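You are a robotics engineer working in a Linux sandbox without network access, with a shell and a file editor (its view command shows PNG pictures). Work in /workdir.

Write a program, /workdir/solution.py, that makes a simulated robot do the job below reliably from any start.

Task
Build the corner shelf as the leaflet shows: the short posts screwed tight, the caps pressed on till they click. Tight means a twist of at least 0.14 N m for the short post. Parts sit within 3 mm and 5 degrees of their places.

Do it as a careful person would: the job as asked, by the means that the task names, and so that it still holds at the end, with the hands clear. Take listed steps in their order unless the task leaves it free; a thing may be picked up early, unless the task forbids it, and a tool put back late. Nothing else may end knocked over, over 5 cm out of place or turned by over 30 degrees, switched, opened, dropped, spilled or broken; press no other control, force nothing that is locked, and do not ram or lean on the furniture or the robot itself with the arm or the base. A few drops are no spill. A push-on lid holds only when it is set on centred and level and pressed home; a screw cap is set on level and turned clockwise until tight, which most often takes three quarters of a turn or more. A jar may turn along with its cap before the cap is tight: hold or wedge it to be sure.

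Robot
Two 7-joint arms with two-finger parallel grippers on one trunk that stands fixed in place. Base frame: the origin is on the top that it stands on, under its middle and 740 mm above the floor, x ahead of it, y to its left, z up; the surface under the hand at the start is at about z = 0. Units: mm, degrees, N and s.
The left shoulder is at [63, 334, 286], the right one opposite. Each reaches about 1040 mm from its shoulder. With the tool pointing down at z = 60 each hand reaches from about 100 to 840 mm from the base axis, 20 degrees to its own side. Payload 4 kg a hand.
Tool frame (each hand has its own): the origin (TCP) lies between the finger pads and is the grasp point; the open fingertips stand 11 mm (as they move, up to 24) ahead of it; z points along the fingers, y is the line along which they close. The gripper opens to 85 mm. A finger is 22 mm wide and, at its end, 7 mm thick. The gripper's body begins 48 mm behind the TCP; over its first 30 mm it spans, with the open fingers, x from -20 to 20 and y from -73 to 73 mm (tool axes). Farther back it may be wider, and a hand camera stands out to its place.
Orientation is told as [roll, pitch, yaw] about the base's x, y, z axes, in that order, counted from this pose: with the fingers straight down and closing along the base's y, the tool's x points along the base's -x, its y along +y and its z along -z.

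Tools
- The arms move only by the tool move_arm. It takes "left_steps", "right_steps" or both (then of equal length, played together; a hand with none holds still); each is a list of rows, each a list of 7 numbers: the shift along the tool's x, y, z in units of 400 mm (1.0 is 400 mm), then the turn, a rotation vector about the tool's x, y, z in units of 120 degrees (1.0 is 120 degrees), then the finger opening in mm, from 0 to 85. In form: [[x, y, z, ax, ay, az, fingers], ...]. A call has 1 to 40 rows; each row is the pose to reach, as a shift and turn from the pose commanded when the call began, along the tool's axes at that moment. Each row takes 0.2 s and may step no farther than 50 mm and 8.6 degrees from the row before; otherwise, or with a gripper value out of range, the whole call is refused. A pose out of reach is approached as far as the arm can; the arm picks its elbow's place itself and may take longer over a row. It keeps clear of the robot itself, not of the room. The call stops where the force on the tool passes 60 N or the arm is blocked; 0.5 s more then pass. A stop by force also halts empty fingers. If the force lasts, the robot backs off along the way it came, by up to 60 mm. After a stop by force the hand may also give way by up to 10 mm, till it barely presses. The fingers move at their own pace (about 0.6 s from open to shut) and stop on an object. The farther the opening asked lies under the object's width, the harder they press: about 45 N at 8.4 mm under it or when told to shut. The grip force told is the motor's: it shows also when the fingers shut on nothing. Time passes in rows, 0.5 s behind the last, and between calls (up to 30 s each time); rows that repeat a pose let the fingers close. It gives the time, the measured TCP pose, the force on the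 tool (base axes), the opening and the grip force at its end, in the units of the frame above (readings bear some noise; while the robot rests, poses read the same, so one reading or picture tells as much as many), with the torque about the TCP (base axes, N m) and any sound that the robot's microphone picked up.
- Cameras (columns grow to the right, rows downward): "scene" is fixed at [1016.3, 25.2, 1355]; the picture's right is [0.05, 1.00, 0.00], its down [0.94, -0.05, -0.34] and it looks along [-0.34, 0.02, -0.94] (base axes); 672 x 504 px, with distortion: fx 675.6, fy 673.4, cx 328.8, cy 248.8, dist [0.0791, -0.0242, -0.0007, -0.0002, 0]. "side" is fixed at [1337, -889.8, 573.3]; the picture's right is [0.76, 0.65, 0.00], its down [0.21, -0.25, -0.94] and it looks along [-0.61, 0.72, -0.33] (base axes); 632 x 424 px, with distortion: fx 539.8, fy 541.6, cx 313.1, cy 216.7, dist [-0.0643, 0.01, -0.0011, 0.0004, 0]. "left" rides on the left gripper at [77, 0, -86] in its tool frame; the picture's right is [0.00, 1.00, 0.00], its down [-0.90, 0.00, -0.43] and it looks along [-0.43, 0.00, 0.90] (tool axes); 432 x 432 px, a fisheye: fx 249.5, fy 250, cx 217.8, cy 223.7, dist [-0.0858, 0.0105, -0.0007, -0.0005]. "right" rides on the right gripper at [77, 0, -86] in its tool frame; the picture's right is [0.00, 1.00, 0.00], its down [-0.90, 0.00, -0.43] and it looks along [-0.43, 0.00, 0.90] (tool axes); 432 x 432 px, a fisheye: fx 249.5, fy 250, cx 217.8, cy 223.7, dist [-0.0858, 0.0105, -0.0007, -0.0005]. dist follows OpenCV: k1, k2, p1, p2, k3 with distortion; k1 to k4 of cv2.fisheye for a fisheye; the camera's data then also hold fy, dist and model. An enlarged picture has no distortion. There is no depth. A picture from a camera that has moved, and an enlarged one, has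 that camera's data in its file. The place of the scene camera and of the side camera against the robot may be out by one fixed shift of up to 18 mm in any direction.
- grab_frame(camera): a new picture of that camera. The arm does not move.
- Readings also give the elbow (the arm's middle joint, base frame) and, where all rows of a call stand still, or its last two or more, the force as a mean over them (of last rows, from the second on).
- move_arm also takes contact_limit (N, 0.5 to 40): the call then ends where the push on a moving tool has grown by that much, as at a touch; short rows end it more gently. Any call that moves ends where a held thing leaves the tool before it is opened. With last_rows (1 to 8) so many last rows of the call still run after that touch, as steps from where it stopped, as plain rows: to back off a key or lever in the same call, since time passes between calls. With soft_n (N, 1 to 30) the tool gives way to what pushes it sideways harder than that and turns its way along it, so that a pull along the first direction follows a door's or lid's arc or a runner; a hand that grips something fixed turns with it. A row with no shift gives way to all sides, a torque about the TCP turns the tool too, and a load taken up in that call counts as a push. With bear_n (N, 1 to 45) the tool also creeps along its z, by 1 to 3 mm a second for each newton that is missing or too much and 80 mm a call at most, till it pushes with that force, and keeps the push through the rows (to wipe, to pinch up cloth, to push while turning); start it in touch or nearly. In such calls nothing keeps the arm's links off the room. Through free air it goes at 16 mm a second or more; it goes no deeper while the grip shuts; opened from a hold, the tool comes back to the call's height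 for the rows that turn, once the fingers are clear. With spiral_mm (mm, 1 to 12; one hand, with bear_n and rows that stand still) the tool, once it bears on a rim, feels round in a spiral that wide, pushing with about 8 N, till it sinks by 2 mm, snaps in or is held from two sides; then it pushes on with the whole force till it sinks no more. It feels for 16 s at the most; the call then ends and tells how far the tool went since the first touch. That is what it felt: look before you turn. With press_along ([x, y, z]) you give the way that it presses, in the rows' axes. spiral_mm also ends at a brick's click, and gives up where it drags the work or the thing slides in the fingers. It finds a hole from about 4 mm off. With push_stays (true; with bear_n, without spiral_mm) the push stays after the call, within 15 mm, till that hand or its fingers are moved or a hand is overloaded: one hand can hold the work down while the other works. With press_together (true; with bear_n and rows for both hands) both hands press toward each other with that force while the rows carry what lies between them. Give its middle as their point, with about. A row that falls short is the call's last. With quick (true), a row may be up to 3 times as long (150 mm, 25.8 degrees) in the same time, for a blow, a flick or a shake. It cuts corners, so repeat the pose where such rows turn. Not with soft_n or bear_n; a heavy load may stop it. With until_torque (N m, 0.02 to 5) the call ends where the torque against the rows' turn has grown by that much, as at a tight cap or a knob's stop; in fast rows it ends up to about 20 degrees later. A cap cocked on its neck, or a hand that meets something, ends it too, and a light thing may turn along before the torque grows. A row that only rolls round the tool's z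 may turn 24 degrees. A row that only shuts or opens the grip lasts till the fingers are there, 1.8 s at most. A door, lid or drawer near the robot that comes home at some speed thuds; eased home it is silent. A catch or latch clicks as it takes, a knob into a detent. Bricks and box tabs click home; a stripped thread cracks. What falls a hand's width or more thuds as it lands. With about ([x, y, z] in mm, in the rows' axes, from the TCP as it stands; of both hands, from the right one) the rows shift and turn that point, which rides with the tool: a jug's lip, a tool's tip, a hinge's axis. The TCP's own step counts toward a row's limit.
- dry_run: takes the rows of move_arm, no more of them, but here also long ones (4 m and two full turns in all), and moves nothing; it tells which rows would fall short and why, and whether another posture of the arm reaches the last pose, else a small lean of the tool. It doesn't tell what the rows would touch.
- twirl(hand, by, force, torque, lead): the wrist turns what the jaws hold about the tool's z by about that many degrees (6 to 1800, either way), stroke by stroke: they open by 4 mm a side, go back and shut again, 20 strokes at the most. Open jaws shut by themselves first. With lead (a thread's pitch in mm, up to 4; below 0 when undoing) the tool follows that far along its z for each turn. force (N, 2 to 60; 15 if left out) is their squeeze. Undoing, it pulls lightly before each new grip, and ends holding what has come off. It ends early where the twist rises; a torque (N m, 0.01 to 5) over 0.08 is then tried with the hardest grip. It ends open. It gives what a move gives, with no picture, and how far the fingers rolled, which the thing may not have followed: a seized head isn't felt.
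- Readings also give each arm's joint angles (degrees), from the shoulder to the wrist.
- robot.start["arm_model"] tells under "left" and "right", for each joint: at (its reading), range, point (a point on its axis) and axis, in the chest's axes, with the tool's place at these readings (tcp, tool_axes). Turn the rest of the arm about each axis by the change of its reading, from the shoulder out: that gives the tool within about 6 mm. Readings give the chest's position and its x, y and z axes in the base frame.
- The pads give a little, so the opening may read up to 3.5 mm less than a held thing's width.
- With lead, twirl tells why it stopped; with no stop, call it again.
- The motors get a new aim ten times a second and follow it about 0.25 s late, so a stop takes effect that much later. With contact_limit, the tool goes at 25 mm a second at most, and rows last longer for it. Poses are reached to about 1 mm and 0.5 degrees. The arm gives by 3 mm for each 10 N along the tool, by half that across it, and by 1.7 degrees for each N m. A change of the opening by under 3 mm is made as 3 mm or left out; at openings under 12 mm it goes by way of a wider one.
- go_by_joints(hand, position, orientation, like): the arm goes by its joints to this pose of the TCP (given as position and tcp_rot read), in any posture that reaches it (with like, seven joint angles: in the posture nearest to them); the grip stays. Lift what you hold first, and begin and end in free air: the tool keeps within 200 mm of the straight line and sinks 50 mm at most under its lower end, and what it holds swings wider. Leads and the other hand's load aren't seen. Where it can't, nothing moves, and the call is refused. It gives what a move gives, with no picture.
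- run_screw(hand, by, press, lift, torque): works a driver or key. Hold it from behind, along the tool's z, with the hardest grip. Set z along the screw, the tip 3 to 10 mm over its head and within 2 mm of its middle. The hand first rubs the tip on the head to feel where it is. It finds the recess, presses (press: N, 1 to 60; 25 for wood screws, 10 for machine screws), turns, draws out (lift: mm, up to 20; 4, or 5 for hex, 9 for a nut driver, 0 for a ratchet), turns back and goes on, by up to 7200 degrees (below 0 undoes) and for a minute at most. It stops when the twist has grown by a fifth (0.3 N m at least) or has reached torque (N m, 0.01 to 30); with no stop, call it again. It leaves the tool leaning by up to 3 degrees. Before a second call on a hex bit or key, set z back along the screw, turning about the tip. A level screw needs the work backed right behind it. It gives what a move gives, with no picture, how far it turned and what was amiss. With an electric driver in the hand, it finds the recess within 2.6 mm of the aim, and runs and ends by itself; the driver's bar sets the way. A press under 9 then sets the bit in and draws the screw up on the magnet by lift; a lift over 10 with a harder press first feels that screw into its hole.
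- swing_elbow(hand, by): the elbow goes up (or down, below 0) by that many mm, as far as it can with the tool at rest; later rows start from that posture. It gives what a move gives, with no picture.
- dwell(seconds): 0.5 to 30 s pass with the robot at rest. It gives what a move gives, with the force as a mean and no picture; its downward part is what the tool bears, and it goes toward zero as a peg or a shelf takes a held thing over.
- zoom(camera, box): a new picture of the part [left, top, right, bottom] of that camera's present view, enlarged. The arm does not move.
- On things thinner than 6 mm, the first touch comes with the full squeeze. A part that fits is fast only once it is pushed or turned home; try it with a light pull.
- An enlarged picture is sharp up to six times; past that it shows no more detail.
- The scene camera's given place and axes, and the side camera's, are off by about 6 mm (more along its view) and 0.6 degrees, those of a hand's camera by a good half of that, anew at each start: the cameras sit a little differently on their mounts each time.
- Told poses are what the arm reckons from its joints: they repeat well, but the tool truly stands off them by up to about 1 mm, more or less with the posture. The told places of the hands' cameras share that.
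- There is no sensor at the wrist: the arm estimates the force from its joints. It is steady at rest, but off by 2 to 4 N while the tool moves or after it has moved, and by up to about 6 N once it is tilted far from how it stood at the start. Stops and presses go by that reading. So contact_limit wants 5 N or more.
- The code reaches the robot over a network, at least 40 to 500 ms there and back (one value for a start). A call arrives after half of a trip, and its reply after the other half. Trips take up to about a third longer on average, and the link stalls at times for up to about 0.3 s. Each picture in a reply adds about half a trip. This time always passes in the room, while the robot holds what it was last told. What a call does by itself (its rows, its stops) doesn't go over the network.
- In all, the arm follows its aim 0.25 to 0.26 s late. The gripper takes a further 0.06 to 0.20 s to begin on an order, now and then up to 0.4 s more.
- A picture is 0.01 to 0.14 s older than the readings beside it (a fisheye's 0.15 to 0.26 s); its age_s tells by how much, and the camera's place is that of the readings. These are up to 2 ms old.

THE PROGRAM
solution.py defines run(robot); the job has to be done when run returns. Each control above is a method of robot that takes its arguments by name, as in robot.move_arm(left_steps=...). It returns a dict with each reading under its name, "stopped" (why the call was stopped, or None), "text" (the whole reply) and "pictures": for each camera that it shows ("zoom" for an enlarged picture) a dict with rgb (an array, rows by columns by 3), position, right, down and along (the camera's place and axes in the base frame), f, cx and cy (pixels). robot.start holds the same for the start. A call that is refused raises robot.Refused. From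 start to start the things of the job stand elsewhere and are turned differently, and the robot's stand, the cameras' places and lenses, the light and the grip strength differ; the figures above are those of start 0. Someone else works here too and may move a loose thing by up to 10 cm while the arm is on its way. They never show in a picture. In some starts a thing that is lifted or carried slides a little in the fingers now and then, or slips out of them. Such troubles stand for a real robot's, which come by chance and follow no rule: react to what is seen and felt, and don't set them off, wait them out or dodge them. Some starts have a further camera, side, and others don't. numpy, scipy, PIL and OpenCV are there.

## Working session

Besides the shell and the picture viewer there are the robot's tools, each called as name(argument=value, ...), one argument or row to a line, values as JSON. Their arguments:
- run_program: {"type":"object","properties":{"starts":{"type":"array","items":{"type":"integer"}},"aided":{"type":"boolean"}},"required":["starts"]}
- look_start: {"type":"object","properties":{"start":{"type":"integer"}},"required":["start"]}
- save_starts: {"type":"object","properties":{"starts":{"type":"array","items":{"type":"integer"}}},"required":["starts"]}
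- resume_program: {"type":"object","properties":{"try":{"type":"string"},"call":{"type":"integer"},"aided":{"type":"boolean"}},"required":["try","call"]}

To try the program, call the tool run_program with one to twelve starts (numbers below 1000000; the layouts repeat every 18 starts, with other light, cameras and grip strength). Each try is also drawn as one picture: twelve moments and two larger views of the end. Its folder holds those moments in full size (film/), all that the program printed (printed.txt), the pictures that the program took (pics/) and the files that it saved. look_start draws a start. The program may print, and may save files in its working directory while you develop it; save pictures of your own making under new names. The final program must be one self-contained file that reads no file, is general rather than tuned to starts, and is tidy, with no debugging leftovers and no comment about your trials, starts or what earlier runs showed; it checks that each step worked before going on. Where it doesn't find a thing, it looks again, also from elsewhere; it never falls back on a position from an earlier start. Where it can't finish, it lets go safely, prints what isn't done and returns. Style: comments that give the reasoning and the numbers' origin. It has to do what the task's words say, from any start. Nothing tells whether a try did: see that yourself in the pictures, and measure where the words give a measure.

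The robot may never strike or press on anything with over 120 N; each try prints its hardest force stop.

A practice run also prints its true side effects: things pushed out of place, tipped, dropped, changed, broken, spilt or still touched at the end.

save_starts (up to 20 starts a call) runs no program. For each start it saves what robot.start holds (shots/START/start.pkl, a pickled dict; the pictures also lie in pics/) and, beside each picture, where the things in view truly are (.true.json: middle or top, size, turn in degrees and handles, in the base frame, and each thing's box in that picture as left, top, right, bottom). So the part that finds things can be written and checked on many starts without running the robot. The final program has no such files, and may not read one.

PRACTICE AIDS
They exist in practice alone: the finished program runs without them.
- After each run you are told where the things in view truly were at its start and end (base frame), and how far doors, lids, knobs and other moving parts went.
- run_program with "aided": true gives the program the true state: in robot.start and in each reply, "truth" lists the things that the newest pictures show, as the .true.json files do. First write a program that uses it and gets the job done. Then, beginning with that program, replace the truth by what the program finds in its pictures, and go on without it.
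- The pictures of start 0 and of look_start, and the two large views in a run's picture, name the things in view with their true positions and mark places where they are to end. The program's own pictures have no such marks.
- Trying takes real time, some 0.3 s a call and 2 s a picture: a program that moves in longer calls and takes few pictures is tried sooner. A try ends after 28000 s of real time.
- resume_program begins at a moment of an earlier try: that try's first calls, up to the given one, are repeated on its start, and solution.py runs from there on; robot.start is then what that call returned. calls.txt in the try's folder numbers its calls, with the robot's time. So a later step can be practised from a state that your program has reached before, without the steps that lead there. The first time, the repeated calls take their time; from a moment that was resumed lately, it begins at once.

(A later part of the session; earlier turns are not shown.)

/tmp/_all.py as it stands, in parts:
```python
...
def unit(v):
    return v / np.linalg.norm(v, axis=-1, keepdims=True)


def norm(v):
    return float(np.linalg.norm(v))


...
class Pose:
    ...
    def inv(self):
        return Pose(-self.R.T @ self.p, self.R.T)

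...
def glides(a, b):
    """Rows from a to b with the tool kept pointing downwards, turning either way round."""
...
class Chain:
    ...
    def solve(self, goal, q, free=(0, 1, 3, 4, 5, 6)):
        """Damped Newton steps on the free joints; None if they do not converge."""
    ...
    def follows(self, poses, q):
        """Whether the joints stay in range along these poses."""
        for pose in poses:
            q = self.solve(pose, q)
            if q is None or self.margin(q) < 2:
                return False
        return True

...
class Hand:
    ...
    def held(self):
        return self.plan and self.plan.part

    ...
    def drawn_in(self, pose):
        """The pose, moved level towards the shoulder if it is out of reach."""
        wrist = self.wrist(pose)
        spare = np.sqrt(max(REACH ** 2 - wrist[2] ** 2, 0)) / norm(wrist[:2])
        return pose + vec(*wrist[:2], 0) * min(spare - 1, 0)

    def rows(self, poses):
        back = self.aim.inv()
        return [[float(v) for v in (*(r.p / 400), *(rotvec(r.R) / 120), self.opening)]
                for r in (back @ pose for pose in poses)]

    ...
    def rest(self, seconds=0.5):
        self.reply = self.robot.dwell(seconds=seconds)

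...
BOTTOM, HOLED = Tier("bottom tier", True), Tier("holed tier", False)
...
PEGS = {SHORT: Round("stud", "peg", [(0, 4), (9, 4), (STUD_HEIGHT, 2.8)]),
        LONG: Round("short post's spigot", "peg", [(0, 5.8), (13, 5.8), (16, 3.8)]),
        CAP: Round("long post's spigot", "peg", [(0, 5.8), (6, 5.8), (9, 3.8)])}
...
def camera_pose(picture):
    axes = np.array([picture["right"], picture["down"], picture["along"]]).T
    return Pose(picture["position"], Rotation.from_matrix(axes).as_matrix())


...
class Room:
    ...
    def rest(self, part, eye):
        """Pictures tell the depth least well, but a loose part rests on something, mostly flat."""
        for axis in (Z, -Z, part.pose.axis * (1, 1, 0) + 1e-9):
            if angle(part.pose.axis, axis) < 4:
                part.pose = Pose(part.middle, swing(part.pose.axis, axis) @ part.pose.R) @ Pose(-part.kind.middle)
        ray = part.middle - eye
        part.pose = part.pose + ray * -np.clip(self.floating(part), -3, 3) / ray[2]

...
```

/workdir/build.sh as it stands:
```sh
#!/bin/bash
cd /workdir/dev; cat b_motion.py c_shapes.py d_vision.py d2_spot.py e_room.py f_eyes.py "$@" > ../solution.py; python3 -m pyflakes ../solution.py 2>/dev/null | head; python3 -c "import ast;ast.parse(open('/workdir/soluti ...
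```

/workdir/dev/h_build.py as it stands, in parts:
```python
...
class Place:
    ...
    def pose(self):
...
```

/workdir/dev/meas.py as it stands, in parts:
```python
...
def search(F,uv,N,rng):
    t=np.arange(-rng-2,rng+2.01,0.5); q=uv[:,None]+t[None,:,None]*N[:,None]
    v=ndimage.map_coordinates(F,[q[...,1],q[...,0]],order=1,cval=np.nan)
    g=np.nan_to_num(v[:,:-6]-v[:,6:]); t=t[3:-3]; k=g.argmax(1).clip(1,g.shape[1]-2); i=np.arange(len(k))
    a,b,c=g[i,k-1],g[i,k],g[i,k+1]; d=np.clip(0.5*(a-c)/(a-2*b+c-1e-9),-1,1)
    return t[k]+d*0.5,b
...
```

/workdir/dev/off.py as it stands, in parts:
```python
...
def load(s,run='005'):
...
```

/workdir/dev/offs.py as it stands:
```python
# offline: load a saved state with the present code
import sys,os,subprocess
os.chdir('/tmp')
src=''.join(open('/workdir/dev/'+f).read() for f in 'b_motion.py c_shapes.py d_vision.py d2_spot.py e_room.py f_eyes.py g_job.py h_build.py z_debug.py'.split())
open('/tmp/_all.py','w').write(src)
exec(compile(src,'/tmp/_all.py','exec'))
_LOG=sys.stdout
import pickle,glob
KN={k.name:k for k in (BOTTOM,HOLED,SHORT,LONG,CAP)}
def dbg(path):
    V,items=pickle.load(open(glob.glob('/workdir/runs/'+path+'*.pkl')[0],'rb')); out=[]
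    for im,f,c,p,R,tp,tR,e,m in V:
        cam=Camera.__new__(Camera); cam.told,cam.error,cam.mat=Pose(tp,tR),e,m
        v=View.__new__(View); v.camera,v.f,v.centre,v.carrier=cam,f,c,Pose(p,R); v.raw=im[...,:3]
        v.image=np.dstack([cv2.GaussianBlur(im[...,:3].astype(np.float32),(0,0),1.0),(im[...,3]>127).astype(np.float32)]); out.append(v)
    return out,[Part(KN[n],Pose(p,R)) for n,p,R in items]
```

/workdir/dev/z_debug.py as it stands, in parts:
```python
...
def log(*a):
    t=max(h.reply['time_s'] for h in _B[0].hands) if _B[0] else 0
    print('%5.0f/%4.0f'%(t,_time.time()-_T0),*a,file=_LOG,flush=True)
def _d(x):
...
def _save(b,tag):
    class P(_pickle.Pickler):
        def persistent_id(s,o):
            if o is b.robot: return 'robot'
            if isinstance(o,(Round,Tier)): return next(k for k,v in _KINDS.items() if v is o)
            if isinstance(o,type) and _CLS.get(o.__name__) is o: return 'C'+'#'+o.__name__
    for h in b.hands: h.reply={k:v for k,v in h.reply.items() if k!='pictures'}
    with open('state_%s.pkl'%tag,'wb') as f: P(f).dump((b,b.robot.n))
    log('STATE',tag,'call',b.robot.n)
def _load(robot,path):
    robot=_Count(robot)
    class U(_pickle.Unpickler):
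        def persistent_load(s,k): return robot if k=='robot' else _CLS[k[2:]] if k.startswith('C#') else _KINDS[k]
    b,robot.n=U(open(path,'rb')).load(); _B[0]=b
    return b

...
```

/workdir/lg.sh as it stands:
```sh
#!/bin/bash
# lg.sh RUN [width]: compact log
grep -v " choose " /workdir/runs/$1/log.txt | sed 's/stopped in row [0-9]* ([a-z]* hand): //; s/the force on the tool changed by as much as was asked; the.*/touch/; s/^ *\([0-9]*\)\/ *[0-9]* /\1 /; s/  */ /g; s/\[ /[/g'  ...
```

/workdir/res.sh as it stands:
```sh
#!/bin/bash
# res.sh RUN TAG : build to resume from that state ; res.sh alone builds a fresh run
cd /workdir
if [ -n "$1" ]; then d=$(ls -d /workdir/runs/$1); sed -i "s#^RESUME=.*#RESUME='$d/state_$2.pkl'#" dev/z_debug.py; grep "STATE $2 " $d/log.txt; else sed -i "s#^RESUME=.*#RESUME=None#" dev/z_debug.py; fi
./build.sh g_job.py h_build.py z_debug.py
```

View /tmp/m.png

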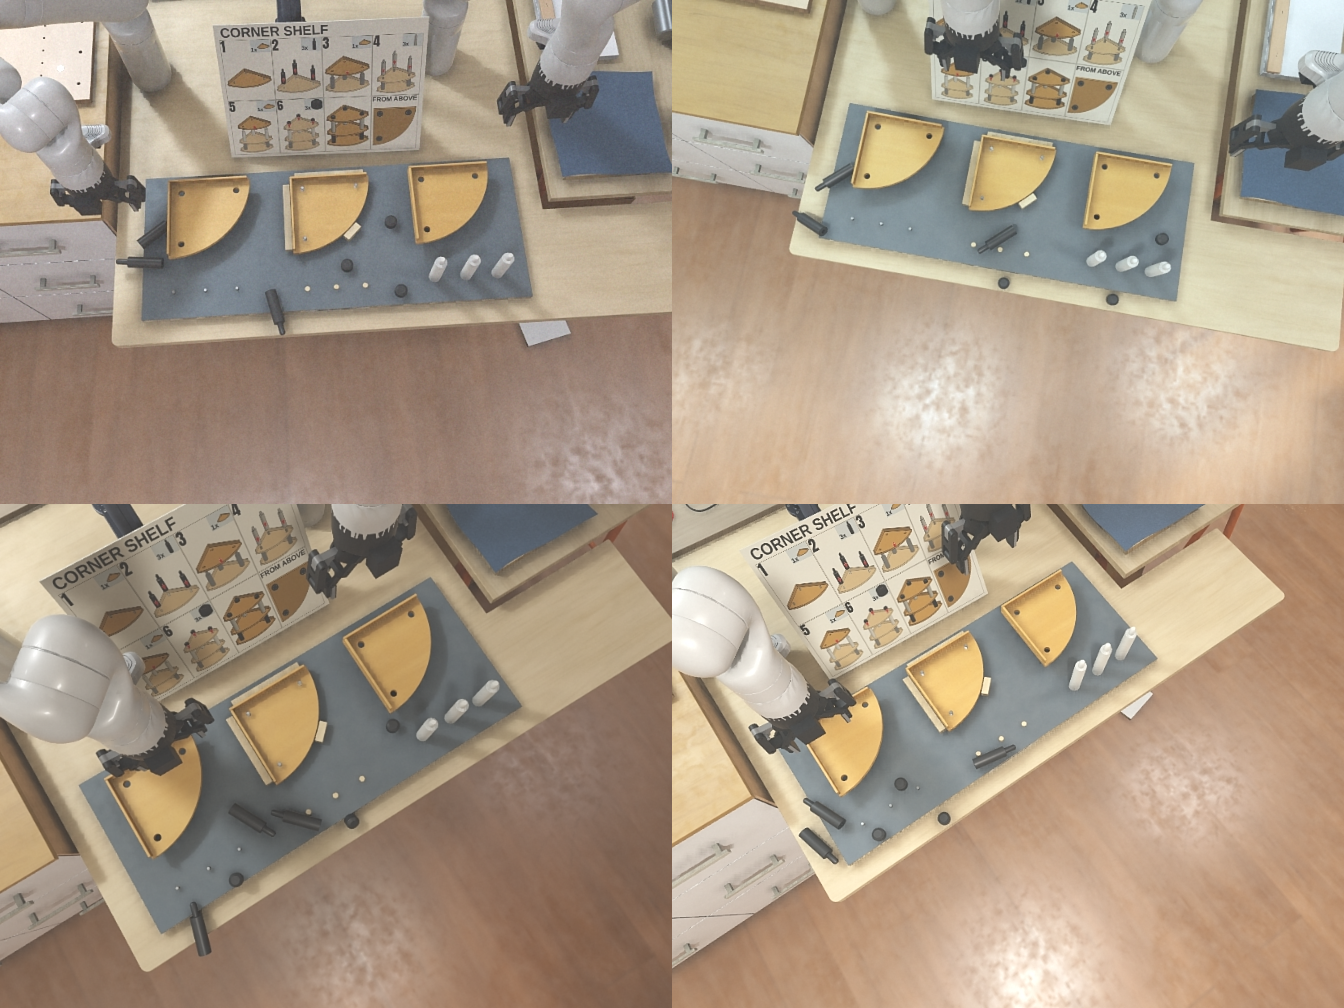

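```bash
cd /workdir && cat > /tmp/t.py <<'E'
exec(open('/workdir/dev/offs.py').read())
V,P=dbg('022*t0/dbg/036')
def ray(v,px): 
    d=v.pose.R@np.r_[(np.array(px,float)-v.centre)/v.f,1]; return v.pose.p,unit(d)
def tri(rs):
    A=sum(np.eye(3)-np.outer(d,d) for p,d in rs); b=sum((np.eye(3)-np.outer(d,d))@p for p,d in rs)
    x=np.linalg.solve(A,b); return x,[norm(np.cross(x-p,d)) for p,d in rs]
print(V[0].raw.shape)
print(tri([ray(V[0],(41,250)),ray(V[1],(86,254))]))
print([ (p.kind.name,p.pose.p) for p in P if p.kind is BOTTOM])
import pickle
for s in range(18):
    st=pickle.load(open(f'/workdir/shots/{s}/start.pkl','rb'))
    import json
    t=json.load(open(glob.glob(f'/workdir/shots/{s}/pics/000_scene*.true.json')[0])); t=t if isinstance(t,list) else t.get('things',t)
    print(s,[(x['name'][:5],x['centre']) for x in t if 'stud' in x['name'] or 'stool' in x['name'] or not any(k in x['name'] for k in('post','tier','seat'))])
E
python3 /tmp/t.py
```

```text
(432, 432, 3)
(array([ 449.8, -405.7,   77.7]), [0.0733185887558077, 0.0733185887558279])
[('bottom tier', array([363.4, -19.2,  22.8]))]
0 [('stool', [290.0, 670.0, 49.0]), ('studd', [450.0, 65.0, 32.0])]
1 [('corne', [183.0, 60.0, 133.0]), ('studd', [450.0, 65.0, 32.0]), ('corne', [495.0, 65.0, 20.0])]
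2 [('studd', [450.0, 65.0, 32.0]), ('corne', [495.0, 65.0, 20.0]), ('corne', [178.0, 63.0, 133.0])]
3 [('corne', [184.0, 53.0, 133.0]), ('studd', [450.0, 65.0, 32.0]), ('corne', [495.0, 65.0, 20.0]), ('stool', [290.0, 670.0, 49.0])]
4 [('studd', [450.0, 15.0, 32.0]), ('corne', [172.0, 1.0, 133.0]), ('corne', [495.0, 15.0, 20.0])]
5 [('studd', [400.0, 15.0, 32.0]), ('corne', [445.0, 15.0, 20.0]), ('corne', [160.0, 15.0, 133.0])]
6 [('stool', [290.0, 570.0, 49.0]), ('cordl', [322.0, 840.0, 67.0]), ('cordl', [320.0, 821.0, 67.0]), ('studd', [450.0, -35.0, 32.0])]
7 [('studd', [450.0, 65.0, 32.0]), ('corne', [495.0, 65.0, 20.0]), ('corne', [193.0, 54.0, 133.0]), ('stool', [290.0, 670.0, 49.0])]
8 [('studd', [450.0, 65.0, 32.0]), ('corne', [495.0, 65.0, 20.0]), ('corne', [195.0, 48.0, 133.0])]
9 [('studd', [450.0, 65.0, 32.0]), ('corne', [495.0, 65.0, 20.0]), ('corne', [172.0, 55.0, 133.0])]
10 [('studd', [450.0, 15.0, 32.0]), ('corne', [495.0, 15.0, 20.0]), ('corne', [210.0, 15.0, 133.0])]
11 [('studd', [450.0, 65.0, 32.0]), ('corne', [495.0, 65.0, 20.0]), ('corne', [191.0, 61.0, 133.0])]
12 [('studd', [400.0, 15.0, 32.0]), ('corne', [445.0, 15.0, 20.0]), ('corne', [160.0, 15.0, 133.0])]
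13 [('studd', [450.0, 65.0, 32.0]), ('corne', [495.0, 65.0, 20.0]), ('corne', [185.0, 45.0, 133.0])]
14 [('studd', [450.0, 65.0, 32.0]), ('corne', [495.0, 65.0, 20.0]), ('corne', [168.0, 21.0, 133.0])]
15 [('studd', [450.0, 65.0, 32.0]), ('corne', [495.0, 65.0, 20.0]), ('corne', [195.0, 55.0, 133.0])]
16 [('studd', [450.0, 65.0, 32.0]), ('corne', [495.0, 65.0, 20.0]), ('corne', [190.0, 53.0, 133.0])]
17 [('studd', [450.0, 65.0, 32.0]), ('corne', [200.0, 62.0, 133.0]), ('corne', [495.0, 65.0, 20.0])]
```

```bash
cd /workdir && cat > /tmp/t.py <<'E'
exec(open('/workdir/dev/offs.py').read())
import pickle,json
tiles=[]
for s in range(18):
    st=pickle.load(open(f'/workdir/shots/{s}/start.pkl','rb'))
    t=json.load(open(glob.glob(f'/workdir/shots/{s}/pics/000_scene*.true.json')[0])); t=t if isinstance(t,list) else t.get('things',t)
    o=np.array([x['centre'] for x in t if 'stud' in x['name']][0])-(85,85,9)
    pic=st['pictures']['scene']; cp=camera_pose(pic)
    M=np.array([[pic['f'],0,pic['cx']],[0,pic.get('fy',pic['f']),pic['cy']],[0,0,1]])
    def pr(P): return cv2.projectPoints(cp.inv()(np.array(P,float)+o)[None],np.zeros(3),np.zeros(3),M,np.array(pic['dist'],float))[0].reshape(-1,2)
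    im=cv2.resize(pic['rgb'][...,::-1],None,fx=2,fy=2,interpolation=cv2.INTER_CUBIC)
    def poly(P,c): cv2.polylines(im,[np.rint(pr(P)*2).astype(np.int32)],False,c,1,cv2.LINE_AA)
    poly([(-200,-386,55),(86,-386,55),(86,-600,55)],(0,0,255))
    poly([(-200,530,55),(70,530,55),(70,700,55)],(0,0,255))
    poly([(-30,-315,-8),(290,-315,-8),(290,485,-8),(-30,485,-8),(-30,-315,-8)],(0,255,0))
    im=cv2.copyMakeBorder(im,300,300,300,300,0)
    row=[]
    for P in ((86,-386,55),(70,530,55)):
        u=(pr([P])[0]*2+300).astype(int); row.append(im[u[1]-110:u[1]+110,u[0]-110:u[0]+110].copy())
    r=np.hstack(row); cv2.putText(r,str(s),(3,15),0,0.6,(0,255,255),2); tiles.append(r)
cv2.imwrite('/tmp/m.png',np.vstack([np.hstack(tiles[i:i+3]) for i in range(0,18,3)]))
E
python3 /tmp/t.py
```

```text
(no output)
```

View /tmp/m.png

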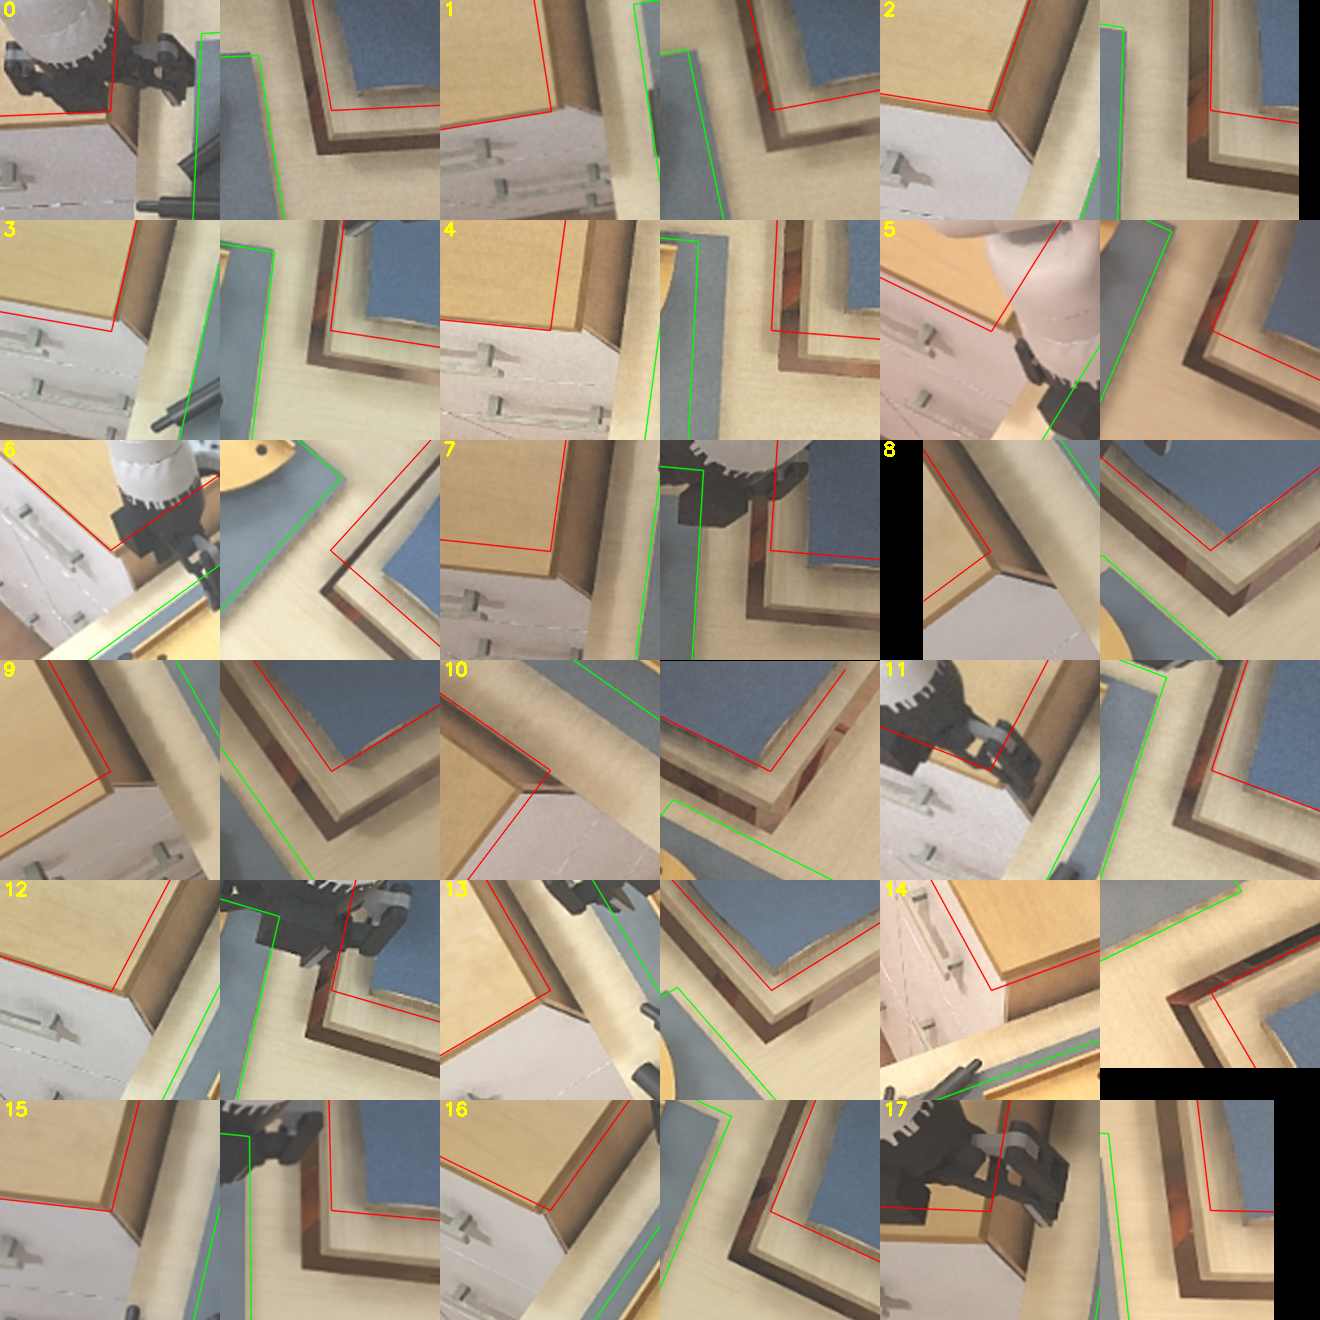

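```bash
cd /workdir && for s in 6 9; do echo "== $s"; ./lg.sh 022_start$s 260 | grep -v "SOUND\|foot\|plate\|peg \|twirl\|STATE" | grep -B3 -A1 "Refused\|did not get\| jump " | grep -v "calibrate\|inspect \|^--\|survey\|review" | head -24; done; grep -h " take " runs/022_start*/log.txt | sed 's/  */ /g' | awk -F'array' '{print $2}' | tr -d '[](),' | awk '$6<35 && NF>6{print}' | head -20
```

```text
== 6
8 jump [P[450. -450. 390.] lean0 cam-0] => None [-19.1 13. -2.5 76.5 0.7 90.6 16.9] (5s)
18 jump [P[450. 450. 390.] lean0 cam-0] => None [-17.4 12.9 0.1 76.5 -0.2 90.7 17.2] (6s)
197 approach [right, S[681.7 -200.8 20.7] t78 b174, P[691.5 -202.1 28.9] lean49 cam-6, 37.20] => None S[681.7 -200.8 20.7] t78 b174 TRUE-s [1.3 -0.2 -5.7] t79 y-57.0 #12 (15s)
200 take [right P[690.3 -201.7 30.7] lean48 cam-6 -> P[398.4 -85.9 78.6] lean30 cam45 open 37/37] => None (23.2, array([38.5, 50.3, 26.1, 111.3, -15.9, -21.4, -17.8])) (19s)
207 jump [P[398.4 -85.9 400. ] lean0 cam45] => None [35.3 14.2 -0.6 73. 0.2 92.7 9. ] (5s)
208 play right {} 13 goal [398.4 -85.9 125.6] at [398.3 -85.9 399.1] F [0.8 1.3 -0.2] w 23.2 T [-0.9 1. 2.5] stop: | right hand out of reach, approached as far as the arm can: row 4 (row 4: joint 6 at its end (1 is at the shoulder); short by 1.0 mm and 6.0 deg
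208 set_on [short post] => RAISED (59s)
208 TROUBLE Mishap('the right hand did not get to its goal') 
210 play right {} 4 goal [398.3 -86.1 429.2] at [397.7 -86.8 404.1] F [0.7 0.9 -1.3] w 23.2 T [0.2 1.5 1.6] stop: | right hand out of reach, approached as far as the arm can: row 2 (row 2: joint 6 at its end (1 is at the shoulder); short by 11.0 mm and 1.0 deg
211 play right {} 3 goal [398.3 -86.1 429.2] at [397.8 -86.8 404.6] F [0.8 0.9 -1.2] w 23.2 T [-0.2 1.5 1.5] stop: | right hand out of reach, approached as far as the arm can: row 1 (row 1: joint 6 at its end (1 is at the shoulder); short by 5.0 mm and 0.0 deg
214 jump [P[620.3 -216.4 400. ] lean0 cam-6] => None [13.8 41.1 9.4 29. -6.5 110.2 -14.9] (2s)
220 look_in_hand [right] => None steady 0.33 wide 0.98 SLID | prior t78 TRUE-s [1. -0.9 -5.8] t78 y-57.0 | steady [-0. -0. -0.] | wide [-0.5 0.2 -1.2] t77 #13 (2s)
283 approach [right, S[682.5 -200.9 20.8] t78 b174, P[692.4 -202.2 28.4] lean49 cam-6, 37.20] => None S[682.5 -200.9 20.8] t78 b174 TRUE-s [1.5 -0.1 -5.8] t79 y-57.0 #18 (13s)
285 take [right P[691.7 -201.6 31.6] lean48 cam-6 -> P[398.9 -86. 78.5] lean30 cam45 open 37/37] => None (23.2, array([39.6, 50.4, 28.3, 110.9, -11.1, -19.9, -22.9])) (15s)
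292 jump [P[398.9 -86. 400. ] lean0 cam45] => None [34.9 14.5 -0.8 72.6 0. 93.1 9.6] (5s)
294 play right {} 13 goal [398.9 -86. 125.5] at [398. -86.1 399.6] F [0.9 1.5 -0.7] w 23.2 T [-0.4 0.5 2.3] stop: | right hand out of reach, approached as far as the arm can: row 4 (row 4: joint 6 at its end (1 is at the shoulder); short by 1.0 mm and 6.0 degr
294 set_on [short post] => RAISED (44s)
294 TROUBLE Mishap('the right hand did not get to its goal') 
296 play right {} 4 goal [398.1 -86.3 429.7] at [398.4 -86.1 401.7] F [0.9 1.1 -0.8] w 23.2 T [0. 0.3 1.1] stop: | right hand out of reach, approached as far as the arm can: row 1 (row 1: joint 6 at its end (1 is at the shoulder); short by 3.0 mm and 0.0 degre
296 play right {} 3 goal [398.1 -86.3 429.7] at [397.8 -87. 404.5] F [1.3 1.5 -0.8] w 23.2 T [-0.6 1.4 2. ] stop: | right hand out of reach, approached as far as the arm can: row 1 (row 1: joint 6 at its end (1 is at the shoulder); short by 5.0 mm and 0.0 degr
299 jump [P[620.3 -216.6 400. ] lean0 cam-6] => None [14.1 40.9 10.5 29.6 -7.3 110. -14.8] (2s)
305 look_in_hand [right] => None steady 0.46 wide 0.99 SLID | prior t78 TRUE-s [1.7 0.1 -6. ] t78 y-57.0 | steady [-0. -0. -0.] | wide [-0.3 0. -1. ] t77 #19 (2s)
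570 approach [right, S[645.5 -427.7 26.4] t90 b178, P[658.7 -428. 40. ] lean45 cam-2, 37.20] => None S[645.5 -427.7 26.4] t90 b178 TRUE-s [0.5 -0.3 0.6] t90 y88.0 #29 (13s)
573 take [right P[657.6 -428.7 40.3] lean45 cam-1 -> P[505.5 -104.8 72. ] lean45 cam-90 open 37/37] => None (23.2, array([-27.9, 45.2, -20.5, 117.4, -6.3, -25.1, 24. ])) (18s)
== 9
8 jump [P[450. -450. 390.] lean0 cam-0] => None [-15.5 12.9 2.5 76.5 -0.5 90.8 17.9] (5s)
17 jump [P[450. 450. 390.] lean0 cam-0] => None [-18.1 12.8 -0.8 76.7 0. 90.4 17.4] (5s)
662 approach [right, S[611.9 -14.4 26.5] t90 b-138, P[595.1 -29.6 42.9] lean45 cam-137, 37.20] => None S[611.9 -14.4 26.5] t90 b-138 TRUE-s [-2.9 -3.6 0.5] t90 y133.0 #25 (16s)
665 take [right P[598.5 -25.9 43.2] lean45 cam-137 -> P[397.5 106.4 102.8] lean45 cam120 open 37/37] => None (23.1, array([-9.5, 56.3, -49.6, 113.4, -37.9, -26.9, -104.7])) (21s)
668 jump [P[397.5 106.4 400. ] lean0 cam120] => RAISED (0s)
668 set_on [short post] => RAISED (39s)
668 TROUBLE Refused('it found no way there; nothing moved') in set_on
 travel(self.room, hand, plan.place + Z * (peg.kind.height + 36))
 ~~~~~~~~~~~~^^
Refused: it found no way there; nothing moved

762 approach [right, S[614.2 -12.7 26.6] t90 b-138, P[597.8 -27.7 44.4] lean45 cam-138, 37.20] => None S[614.2 -12.7 26.6] t90 b-138 TRUE-s [-1.2 -2.3 0.4] t90 y132.0 #31 (12s)
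764 take [right P[599.9 -25.7 44.4] lean45 cam-138 -> P[404.7 111.7 104.2] lean45 cam150 open 37/37] => None (23.1, array([-3.1, 50.7, -38. , 112.8, -22.9, -20.3, -125.4])) (16s)
766 jump [P[404.7 111.7 400. ] lean0 cam150] => RAISED (1s)
766 set_on [short post] => RAISED (43s)
766 TROUBLE Refused('it found no way there; nothing moved') in set_on
 travel(self.room, hand, plan.place + Z * (peg.kind.height + 36))
 ~~~~~~~~~~~~^^
 7.5 41.9 21.2 122.8 -135.2 33.7 -34.9 20s
-26.  57.8 -52.2 112.2 2.2 6.1 69.5 23s
-19.5 61.9 -45.6 88.7 -10.  34.7 93.5 16s
-33.2 45.6 -43.2 121.3 122.6 34.6 63.7 22s
 38.5 50.3 26.1 111.3 -15.9 -21.4 -17.8 19s
 39.6 50.4 28.3 110.9 -11.1 -19.9 -22.9 15s
 43.6 51.9 34.5 110.8 0.  -18.8 -37.2 20s
-27.9 45.2 -20.5 117.4 -6.3 -25.1 24.  18s
-25.7 44.8 -16.8 117.8 0.2 -25.6 16.3 16s
-35.8 56.8 -52.6 121.1 -15.2 -10.2 77.4 16s
-23.  60.2 -45.2 93.6 -12.5 34.1 98.2 15s
 37.3 48.7 32.6 108.6 -11.1 -6.9 -28.4 17s
 -9.5 56.3 -49.6 113.4 -37.9 -26.9 -104.7 21s
 -3.1 50.7 -38.  112.8 -22.9 -20.3 -125.4 16s
```

```bash
cd /workdir && grep -h "plate" runs/022_start*/log.txt | awk '{printf "%.1f ", $NF}'; echo; grep -H TROUBLE runs/022_start*/log.txt | sed 's/runs.022_//; s/.log.txt:/ /; s/  */ /g' | cut -c1-130 | awk '{k=$1; for(i=5;i<=NF;i++) k=k" "$i; c[k]++; if(c[k]==1) o[n++]=k} END{for(i=0;i<n;i++) print c[o[i]], o[i]}'; python3 - <<'E'
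import pickle
st=pickle.load(open('/workdir/shots/0/start.pkl','rb'))
print(st['arm_model']['right']['range'])
E
```

```text
0.4 0.6 0.5 3.0 3.4 0.7 0.8 0.9 -0.4 0.4 -0.0 0.6 -0.9 1.0 0.7 0.6 0.7 -0.1 -0.3 -0.7 1.1 2.8 3.9 0.9 0.9 0.8 -0.0 0.0 0.1 2.3 0.7 1.2 0.6 0.9 -0.8 0.0 0.2 0.5 0.7 0.8 -0.2 -0.3 -0.5 2.9 -4.9 -0.1 0.6 0.7 0.1 0.4 0.5 -0.2 0.0 -0.2 3.0 0.2 -0.1 0.4 0.3 0.3 -0.3 -0.7 -0.6 0.3 10.2 1.6 0.2 0.5 0.3 -0.2 0.2 -0.4 1.2 0.8 0.5 0.5 0.6 0.2 -0.2 0.1 -0.3 -0.2 0.7 0.6 0.2 -0.2 0.3 
1 start0 short post is not in the right hand as it should be')
13 start0 fingers met something on their way to a short post')
1 start12 Mishap('a short post is no longer where it was')
1 start12 long post is no longer where it was')
12 start12 long post is to be seen')
1 start3 Mishap('a short post is no longer where it was')
1 start3 Mishap('there is no room to grip a short post')
12 start3 Refused('85.3 is not a number from 0 to 85') ution.py", line 1690, in free_hands
2 start6 Mishap('the right hand did not get to its goal')
1 start6 Refused('it found no way there; nothing moved') in set_on
1 start7 Mishap('there is no room to grip a short post')
2 start7 is no room to grip a short post')
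1 start7 cap is to be seen')
1 start8 cap does not go onto its long post's spigot")
1 start8 cap is no longer where it was')
2 start9 found no way there; nothing moved') in set_on
12 start9 long post is to be seen')
[[-175.0, 175.0], [-126.0, 126.0], [-175.0, 175.0], [2.0, 145.0], [-175.0, 175.0], [-117.0, 117.0], [-175.0, 175.0]]
```

```bash
cd /workdir && grep -l dry_run dev/*.py runs/*/printed.txt runs/*/calls.txt 2>/dev/null | head; grep -h " take " runs/022_start9/log.txt | head -0; grep "STATE" runs/022_start9/log.txt | head -8 | tr -s ' ' | tr '\n' ';'; echo; awk '$2>655 && $2<670' runs/022_start9/calls.txt
```

```text
dev/x0.py
dev/x3.py
runs/003_start0/calls.txt
runs/006_start0/calls.txt
 179/ 206 STATE c103 call 103; 390/ 604 STATE c155 call 155; 633/1020 STATE c228 call 228; 668/1059 STATE f246 call 246; 726/1138 STATE c285 call 285; 766/1181 STATE f302 call 302; 851/1268 STATE c354 call 354; 1054/1600 STATE c405 call 405;
236 656.2 s move_arm
237 657.3 s dwell
238 657.5 s zoom
239 659.0 s move_arm
240 659.8 s move_arm
241 660.6 s move_arm
242 662.5 s move_arm
243 663.7 s move_arm
244 665.1 s move_arm
245 667.7 s move_arm
246 669.0 s dwell
```

```bash
cd /workdir && cat > dev/x11.py <<'E'

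def run(robot):
    np.set_printoptions(precision=1,suppress=True)
    b=_load(robot,'/workdir/runs/022_start9/state_f246.pkl')
    h=b.hands[0]; h.rest(); h.aim=h.pose
    print(h.joints,_d(h.pose),_d(h.plan))
    goal=h.plan.place+Z*47
    import time
    for height in (170,250):
        ends=[h.drawn_in(Pose((*p.p[:2],height),p.R)) for p in (h.aim,goal)]
        for way in glides(*ends):
            way=[ends[0]]+[h.drawn_in(p) for p in way]+[goal]
            for sub in (1,3):
                w=way[:1]+way[1:-1][::-sub][::-1]+way[-1:]
                t=time.time()
                try:
                    r=robot.dry_run(right_steps=h.rows(w[:40])); print(height,len(way),len(w),h.chain.follows(way,h.joints),{k:v for k,v in r.items()},'%.1f'%(time.time()-t))
                except Exception as e: print(height,len(way),len(w),repr(e))
E
./res.sh >/dev/null; ./build.sh g_job.py h_build.py z_debug.py x11.py
```

```text
(no output)
```

resume_program(
  try="022_start9",
  call=244,
)

```text
start 9: the program ran to its end; ended at 667 s after 9 calls; force stops 0; side effects: cor short1 is still touched; picture: runs/023_start9/film.png
truly, at the start (base frame, mm): holed tier middle [450.0, -190.0, 53.0], turned 90.0 degrees; holed tier middle [450.0, 320.0, 53.0], turned 90.0 degrees; long post middle [600.0, 270.0, 72.0], turned 90.0 degrees; long post middle [600.0, 335.0, 72.0], turned 90.0 degrees; long post middle [600.0, 400.0, 72.0], turned 90.0 degrees; short post middle [608.0, -22.0, 27.0], turned 158.0 degrees; post cap middle [669.0, 65.0, 15.0], turned -46.0 degrees; short post middle [682.0, -272.0, 16.0], turned -65.0 degrees; post cap middle [555.0, 230.0, 24.0], turned 54.0 degrees; short post middle [571.0, -92.0, 27.0], turned 102.0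 degrees; post cap middle [645.0, -172.0, 24.0], turned 35.0 degrees; studded bottom tier middle [450.0, 65.0, 32.0], turned 90.0 degrees; corner shelf kit board middle [495.0, 65.0, 20.0], turned 90.0 degrees; corner shelf leaflet middle [172.0, 55.0, 133.0], turned 89.0 degrees
truly, at the end (base frame, mm): holed tier middle [450.0, -191.0, 53.0], turned 90.0 degrees; holed tier middle [450.0, 319.0, 53.0], turned 90.0 degrees; long post middle [600.0, 270.0, 72.0], turned 90.0 degrees; long post middle [600.0, 335.0, 72.0], turned 90.0 degrees; long post middle [600.0, 400.0, 72.0], turned 90.0 degrees; short post middle [610.0, -18.0, 67.0], turned 132.0 degrees; post cap middle [669.0, 66.0, 15.0], turned -48.0 degrees; short post middle [390.0, 6.0, 80.0], turned -27.0 degrees; post cap middle [555.0, 230.0, 24.0], turned 54.0 degrees; short post middle [505.0, 6.0, 80.0], turned -50.0 degrees; post cap middle [645.0, -172.0, 24.0], turned 35.0 degrees; corner shelf kit board middle [495.0, 65.0, 20.0], turned 90.0 degrees; studded bottom tier middle [449.0, 65.0, 32.0], turned 90.0 degrees; corner shelf leaflet middle [172.0, 55.0, 133.0], turned 89.0 degrees; seat cover middle [289.0, 669.0, 58.0], its own corners [[418.0, 786.0, 59.0], [170.0, 791.0, 59.0], [163.0, 558.0, 59.0], [411.0, 554.0, 59.0]], 100% lying open; trolley kit board middle [280.0, 90.0, -180.0], turned 90.0 degrees
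[  -9.5   56.4  -49.6  113.4  -37.8  -26.9 -104.7] P[598.7 -27.2  83.5] lean45 cam-138 right P[598.5 -25.9  43.2] lean45 cam-137 -> P[397.5 106.4 102.8] lean45 cam120 open 37/37
170 23 23 False {'stopped': None, 'text': 'every row is in reach', 'every row is in reach': '', 'pictures': {}} 0.4
170 23 9 False {'stopped': None, 'text': 'every row is in reach', 'every row is in reach': '', 'pictures': {}} 0.3
170 43 43 False {'stopped': None, 'text': 'every row is in reach', 'every row is in reach': '', 'pictures': {}} 0.3
170 43 16 False {'stopped': None, 'text': 'every row is in reach', 'every row is in reach': '', 'pictures': {}} 0.3
250 23 23 False {'stopped': None, 'text': 'every row is in reach', 'every row is in reach': '', 'pictures': {}} 0.4
250 23 9 False {'stopped': None, 'text': 'every row is in reach', 'every row is in reach': '', 'pictures': {}} 0.5
250 43 43 False {'stopped': None, 'text': 'every row is in reach', 'every row is in reach': '', 'pictures': {}} 0.3
250 43 16 False {'stopped': None, 'text': 'every row is in reach', 'every row is in reach': '', 'pictures': {}} 0.3
```

```bash
cd /workdir && cat > /tmp/t.py <<'E'
exec(open('/workdir/dev/offs.py').read())
import re
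rows=[]
def v(s): return np.array(s.split(),float)
for s in (0,1,2,3,4,6,7,8,9,10,11,12):
    for l in open(f'/workdir/runs/022_start{s}/log.txt'):
        m=re.search(r'look_in_hand.*steady ([\d.]+) wide ([\d.]+) (SLID)? *\| prior t(\d+) TRUE-(\w) \[(.*?)\] t(\S+) y\S+ \| steady \[(.*?)\] \| wide \[(.*?)\] t(\d+) #(\d+)',l)
        if not m or m[5]=='h': continue
        V,P=dbg(f'022*t{s}/dbg/{int(m[11]):03d}')
        view=V[-1]; held=min([p for p in P if p.kind in PEGS],key=lambda p:norm(p.middle-view.carrier.p))
        ray=unit(held.middle-view.pose.p); side=view.carrier.R[:,1]; up=np.cross(side,ray); up*=np.sign(up[2])
        B=np.array([ray,up,side]); tr=v(m[6]); w=v(m[9])
        if m[7]!='None' and 20<float(m[7])<85: continue
        rows.append((m[5],int(m[4]),np.degrees(np.arcsin(-ray[2])),*(B@tr),*(B@w),float(m[1]),float(m[2]),int(m[10])-int(m[4]),s,int(m[11])))
import collections
G=collections.defaultdict(list)
for r in rows: G[(r[0],r[1]>45,int(r[2]//25))].append(r[2:])
for k,g in sorted(G.items()):
    g=np.array(g); print(k,len(g),'el %.0f'%g[:,0].mean(),'true-prior',np.median(g[:,1:4],0),'sd',g[:,1:4].std(0),'wide-prior',np.median(g[:,4:7],0),'sd',g[:,4:7].std(0),'wide-true',np.median(g[:,4:7]-g[:,1:4],0),'sd',(g[:,4:7]-g[:,1:4]).std(0),'dtilt',np.abs(g[:,9]).mean().round(1))
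print('outliers')
for r in rows:
    if norm(np.array(r[3:6]))>2.3 or abs(r[11])>4 or abs(r[7])>1.6: print(r[0],r[1],np.array(r[2:]))
E
python3 /tmp/t.py
```

```text
('l', False, 2) 28 el 54 true-prior [ 0.5 -0.1 -0.1] sd [0.4 0.5 0.3] wide-prior [-0.1  1.6  0. ] sd [1.9 1.6 0.1] wide-true [-0.7  1.7  0.1] sd [2.  1.7 0.3] dtilt 1.6
('p', False, 1) 6 el 40 true-prior [-0.2 -0.4 -0.1] sd [0.3 0.3 0.5] wide-prior [-0.7  0.2  0.1] sd [0.4 0.2 0.2] wide-true [-0.6  0.6  0. ] sd [0.4 0.5 0.4] dtilt 0.2
('p', False, 2) 20 el 58 true-prior [ 0.  -0.5  0. ] sd [0.7 0.5 0.5] wide-prior [-0.   0.1  0.1] sd [0.7 0.3 0.2] wide-true [-0.1  0.6  0.1] sd [0.7 0.3 0.6] dtilt 0.2
('s', False, -1) 4 el -5 true-prior [-0.1 -0.1  0.1] sd [0.3 0.2 0.2] wide-prior [-0.3  0.5  0. ] sd [1.6 0.7 0.1] wide-true [-0.2  0.8 -0.1] sd [1.4 0.7 0.2] dtilt 0.5
('s', False, 0) 17 el 7 true-prior [-0.1 -0.4 -0.2] sd [2.  0.5 0.4] wide-prior [0.  0.1 0.1] sd [2.  0.6 0.2] wide-true [-0.3  0.5  0.2] sd [2.  0.9 0.5] dtilt 1.2
('s', False, 2) 8 el 72 true-prior [-1.1  0.3 -0.1] sd [1.8 0.5 0.5] wide-prior [-3.2 -0.4  0.2] sd [2.1 3.3 0.2] wide-true [-2.8 -0.3  0.3] sd [2.8 3.2 0.5] dtilt 3.6
('s', False, 3) 5 el 81 true-prior [-1.4  0.5 -0.3] sd [4.4 0.9 0.5] wide-prior [-0.7  2.2  0.1] sd [4.1 1.  0.1] wide-true [0.5 0.8 0.4] sd [1.8 1.2 0.5] dtilt 2.8
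('s', True, 0) 2 el 10 true-prior [-3.  -0.6 -0.5] sd [1.2 0.1 0.2] wide-prior [-4.1  0.1  0.2] sd [0.7 0.1 0. ] wide-true [-1.2  0.7  0.7] sd [0.5 0.2 0.2] dtilt 0.0
('s', True, 1) 3 el 38 true-prior [-0.5 -0.8  0.2] sd [0.5 0.2 0.6] wide-prior [-2.2  0.3  0. ] sd [1.6 0.6 0.2] wide-true [-1.7  0.8 -0.2] sd [1.1 0.5 0.7] dtilt 1.3
('s', True, 2) 11 el 62 true-prior [-0.5 -0.3 -0. ] sd [1.6 0.5 0.3] wide-prior [-2.   0.4  0.2] sd [1.2 0.2 0.1] wide-true [-1.7  0.9  0.2] sd [0.6 0.4 0.3] dtilt 1.2
('s', True, 3) 1 el 86 true-prior [ 0.1 -0.3  0.1] sd [0. 0. 0.] wide-prior [-3.5  1.4 -0. ] sd [0. 0. 0.] wide-true [-3.6  1.7 -0.1] sd [0. 0. 0.] dtilt 0.0
outliers
s 0 [78.7 -3.6 -0.4 -0.3 -3.   2.2  0.3  0.3  0.5  3.   0.  20. ]
s 0 [78.4 -1.2  0.5 -0.  -0.7  2.5  0.1  0.3  0.5  7.   0.  28. ]
s 0 [74.8 -3.3 -0.1 -0.3 -6.2 -0.7  0.4  0.5  0.6  0.   1.  26. ]
l 0 [53.7  0.4 -0.  -0.   0.8  3.5 -0.   0.6  0.6  4.   1.  42. ]
l 0 [54.1  0.9 -0.3  0.   0.6  3.9 -0.1  0.7  0.8  4.   1.  46. ]
s 90 [68.8  4.7 -1.8 -0.   1.6 -0.1  0.4  0.7  0.8  0.   2.  24. ]
l 1 [54.1  0.6  0.2 -0.5 -3.4  2.1  0.1  0.5  0.6  0.   2.  43. ]
l 0 [53.9  0.1 -0.3 -0.2  0.6  3.2 -0.2  0.7  0.8  4.   2.  47. ]
s 0 [74.7 -2.9  0.7  0.3  1.2  9.6  0.6  0.1  0.7 24.   3.  22. ]
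s 0 [13.6  6.4 -1.2  0.1  1.3  0.5 -0.2  0.3  0.8  1.   6.  25. ]
l 0 [52.4  0.7  1.  -0.8 -3.6  2.3  0.   0.5  0.5  0.   6.  53. ]
s 0 [ 4.6  1.6 -1.1  0.5  3.5 -0.  -0.2  0.8  0.8  7.   7.  42. ]
l 0 [54.5  0.1  0.4 -0.3  0.7  3.6 -0.3  0.6  0.6  4.   7.  54. ]
l 0 [54.3  0.4  0.6  0.3 -3.9  1.7  0.   0.6  0.6  0.   7.  58. ]
p 1 [54.8  1.7 -1.7 -0.5  1.2 -1.  -0.   0.4  0.9  0.   7.  76. ]
l 0 [54.8  0.5 -0.1 -0.3  1.3  3.1 -0.2  0.7  0.8  4.   8.  42. ]
l 0 [54.6  0.5 -0.3  0.2 -4.   1.6  0.1  0.5  0.6  0.   8.  46. ]
l 0 [54.8  0.6  0.1 -0.2 -3.9  1.8 -0.   0.6  0.6  1.   8.  50. ]
s 0 [11.6  5.1 -0.6  0.3  4.4 -0.1  0.   0.5  0.8  1.   9.  13. ]
s 90 [ 9.7 -4.1 -0.5 -0.7 -4.8 -0.   0.3  0.5  0.9  0.   9.  26. ]
s 0 [-9.7 -0.4  0.2  0.1 -3.5  1.6  0.1  0.9  0.9  1.   9.  40. ]
l 0 [54.7  0.5 -0.5 -0.1  0.4  3.9 -0.2  0.6  0.8  4.   9.  51. ]
l 0 [55.   0.3 -0.1 -0.5 -2.9  1.6  0.3  0.6  0.6  1.   9.  55. ]
s 0 [78.5 -1.4  1.1 -0.4  0.2  1.9  0.1  0.2  0.4  3.  10.  19. ]
l 0 [54.5  0.3  0.3 -0.3 -0.2  3.5  0.1  0.8  0.8  5.  10.  36. ]
s 0 [71.   2.6  0.4 -0.5 -2.7 -0.5  0.2  0.8  0.9  1.  11.  21. ]
s 0 [ 4.5  0.2 -1.4 -0.5 -4.8  2.3  0.2  0.4  0.6  1.  11.  26. ]
s 0 [86.9  8.6  2.3 -0.7  6.9  2.3  0.   0.1  0.8  0.  12.  16. ]
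l 0 [54.1  0.9 -0.5  0.5 -2.5  1.7 -0.   0.7  0.7  0.  12.  50. ]
l 0 [54.2  1.  -0.3  0.1 -3.5  1.9  0.1  0.5  0.6  1.  12.  54. ]
```

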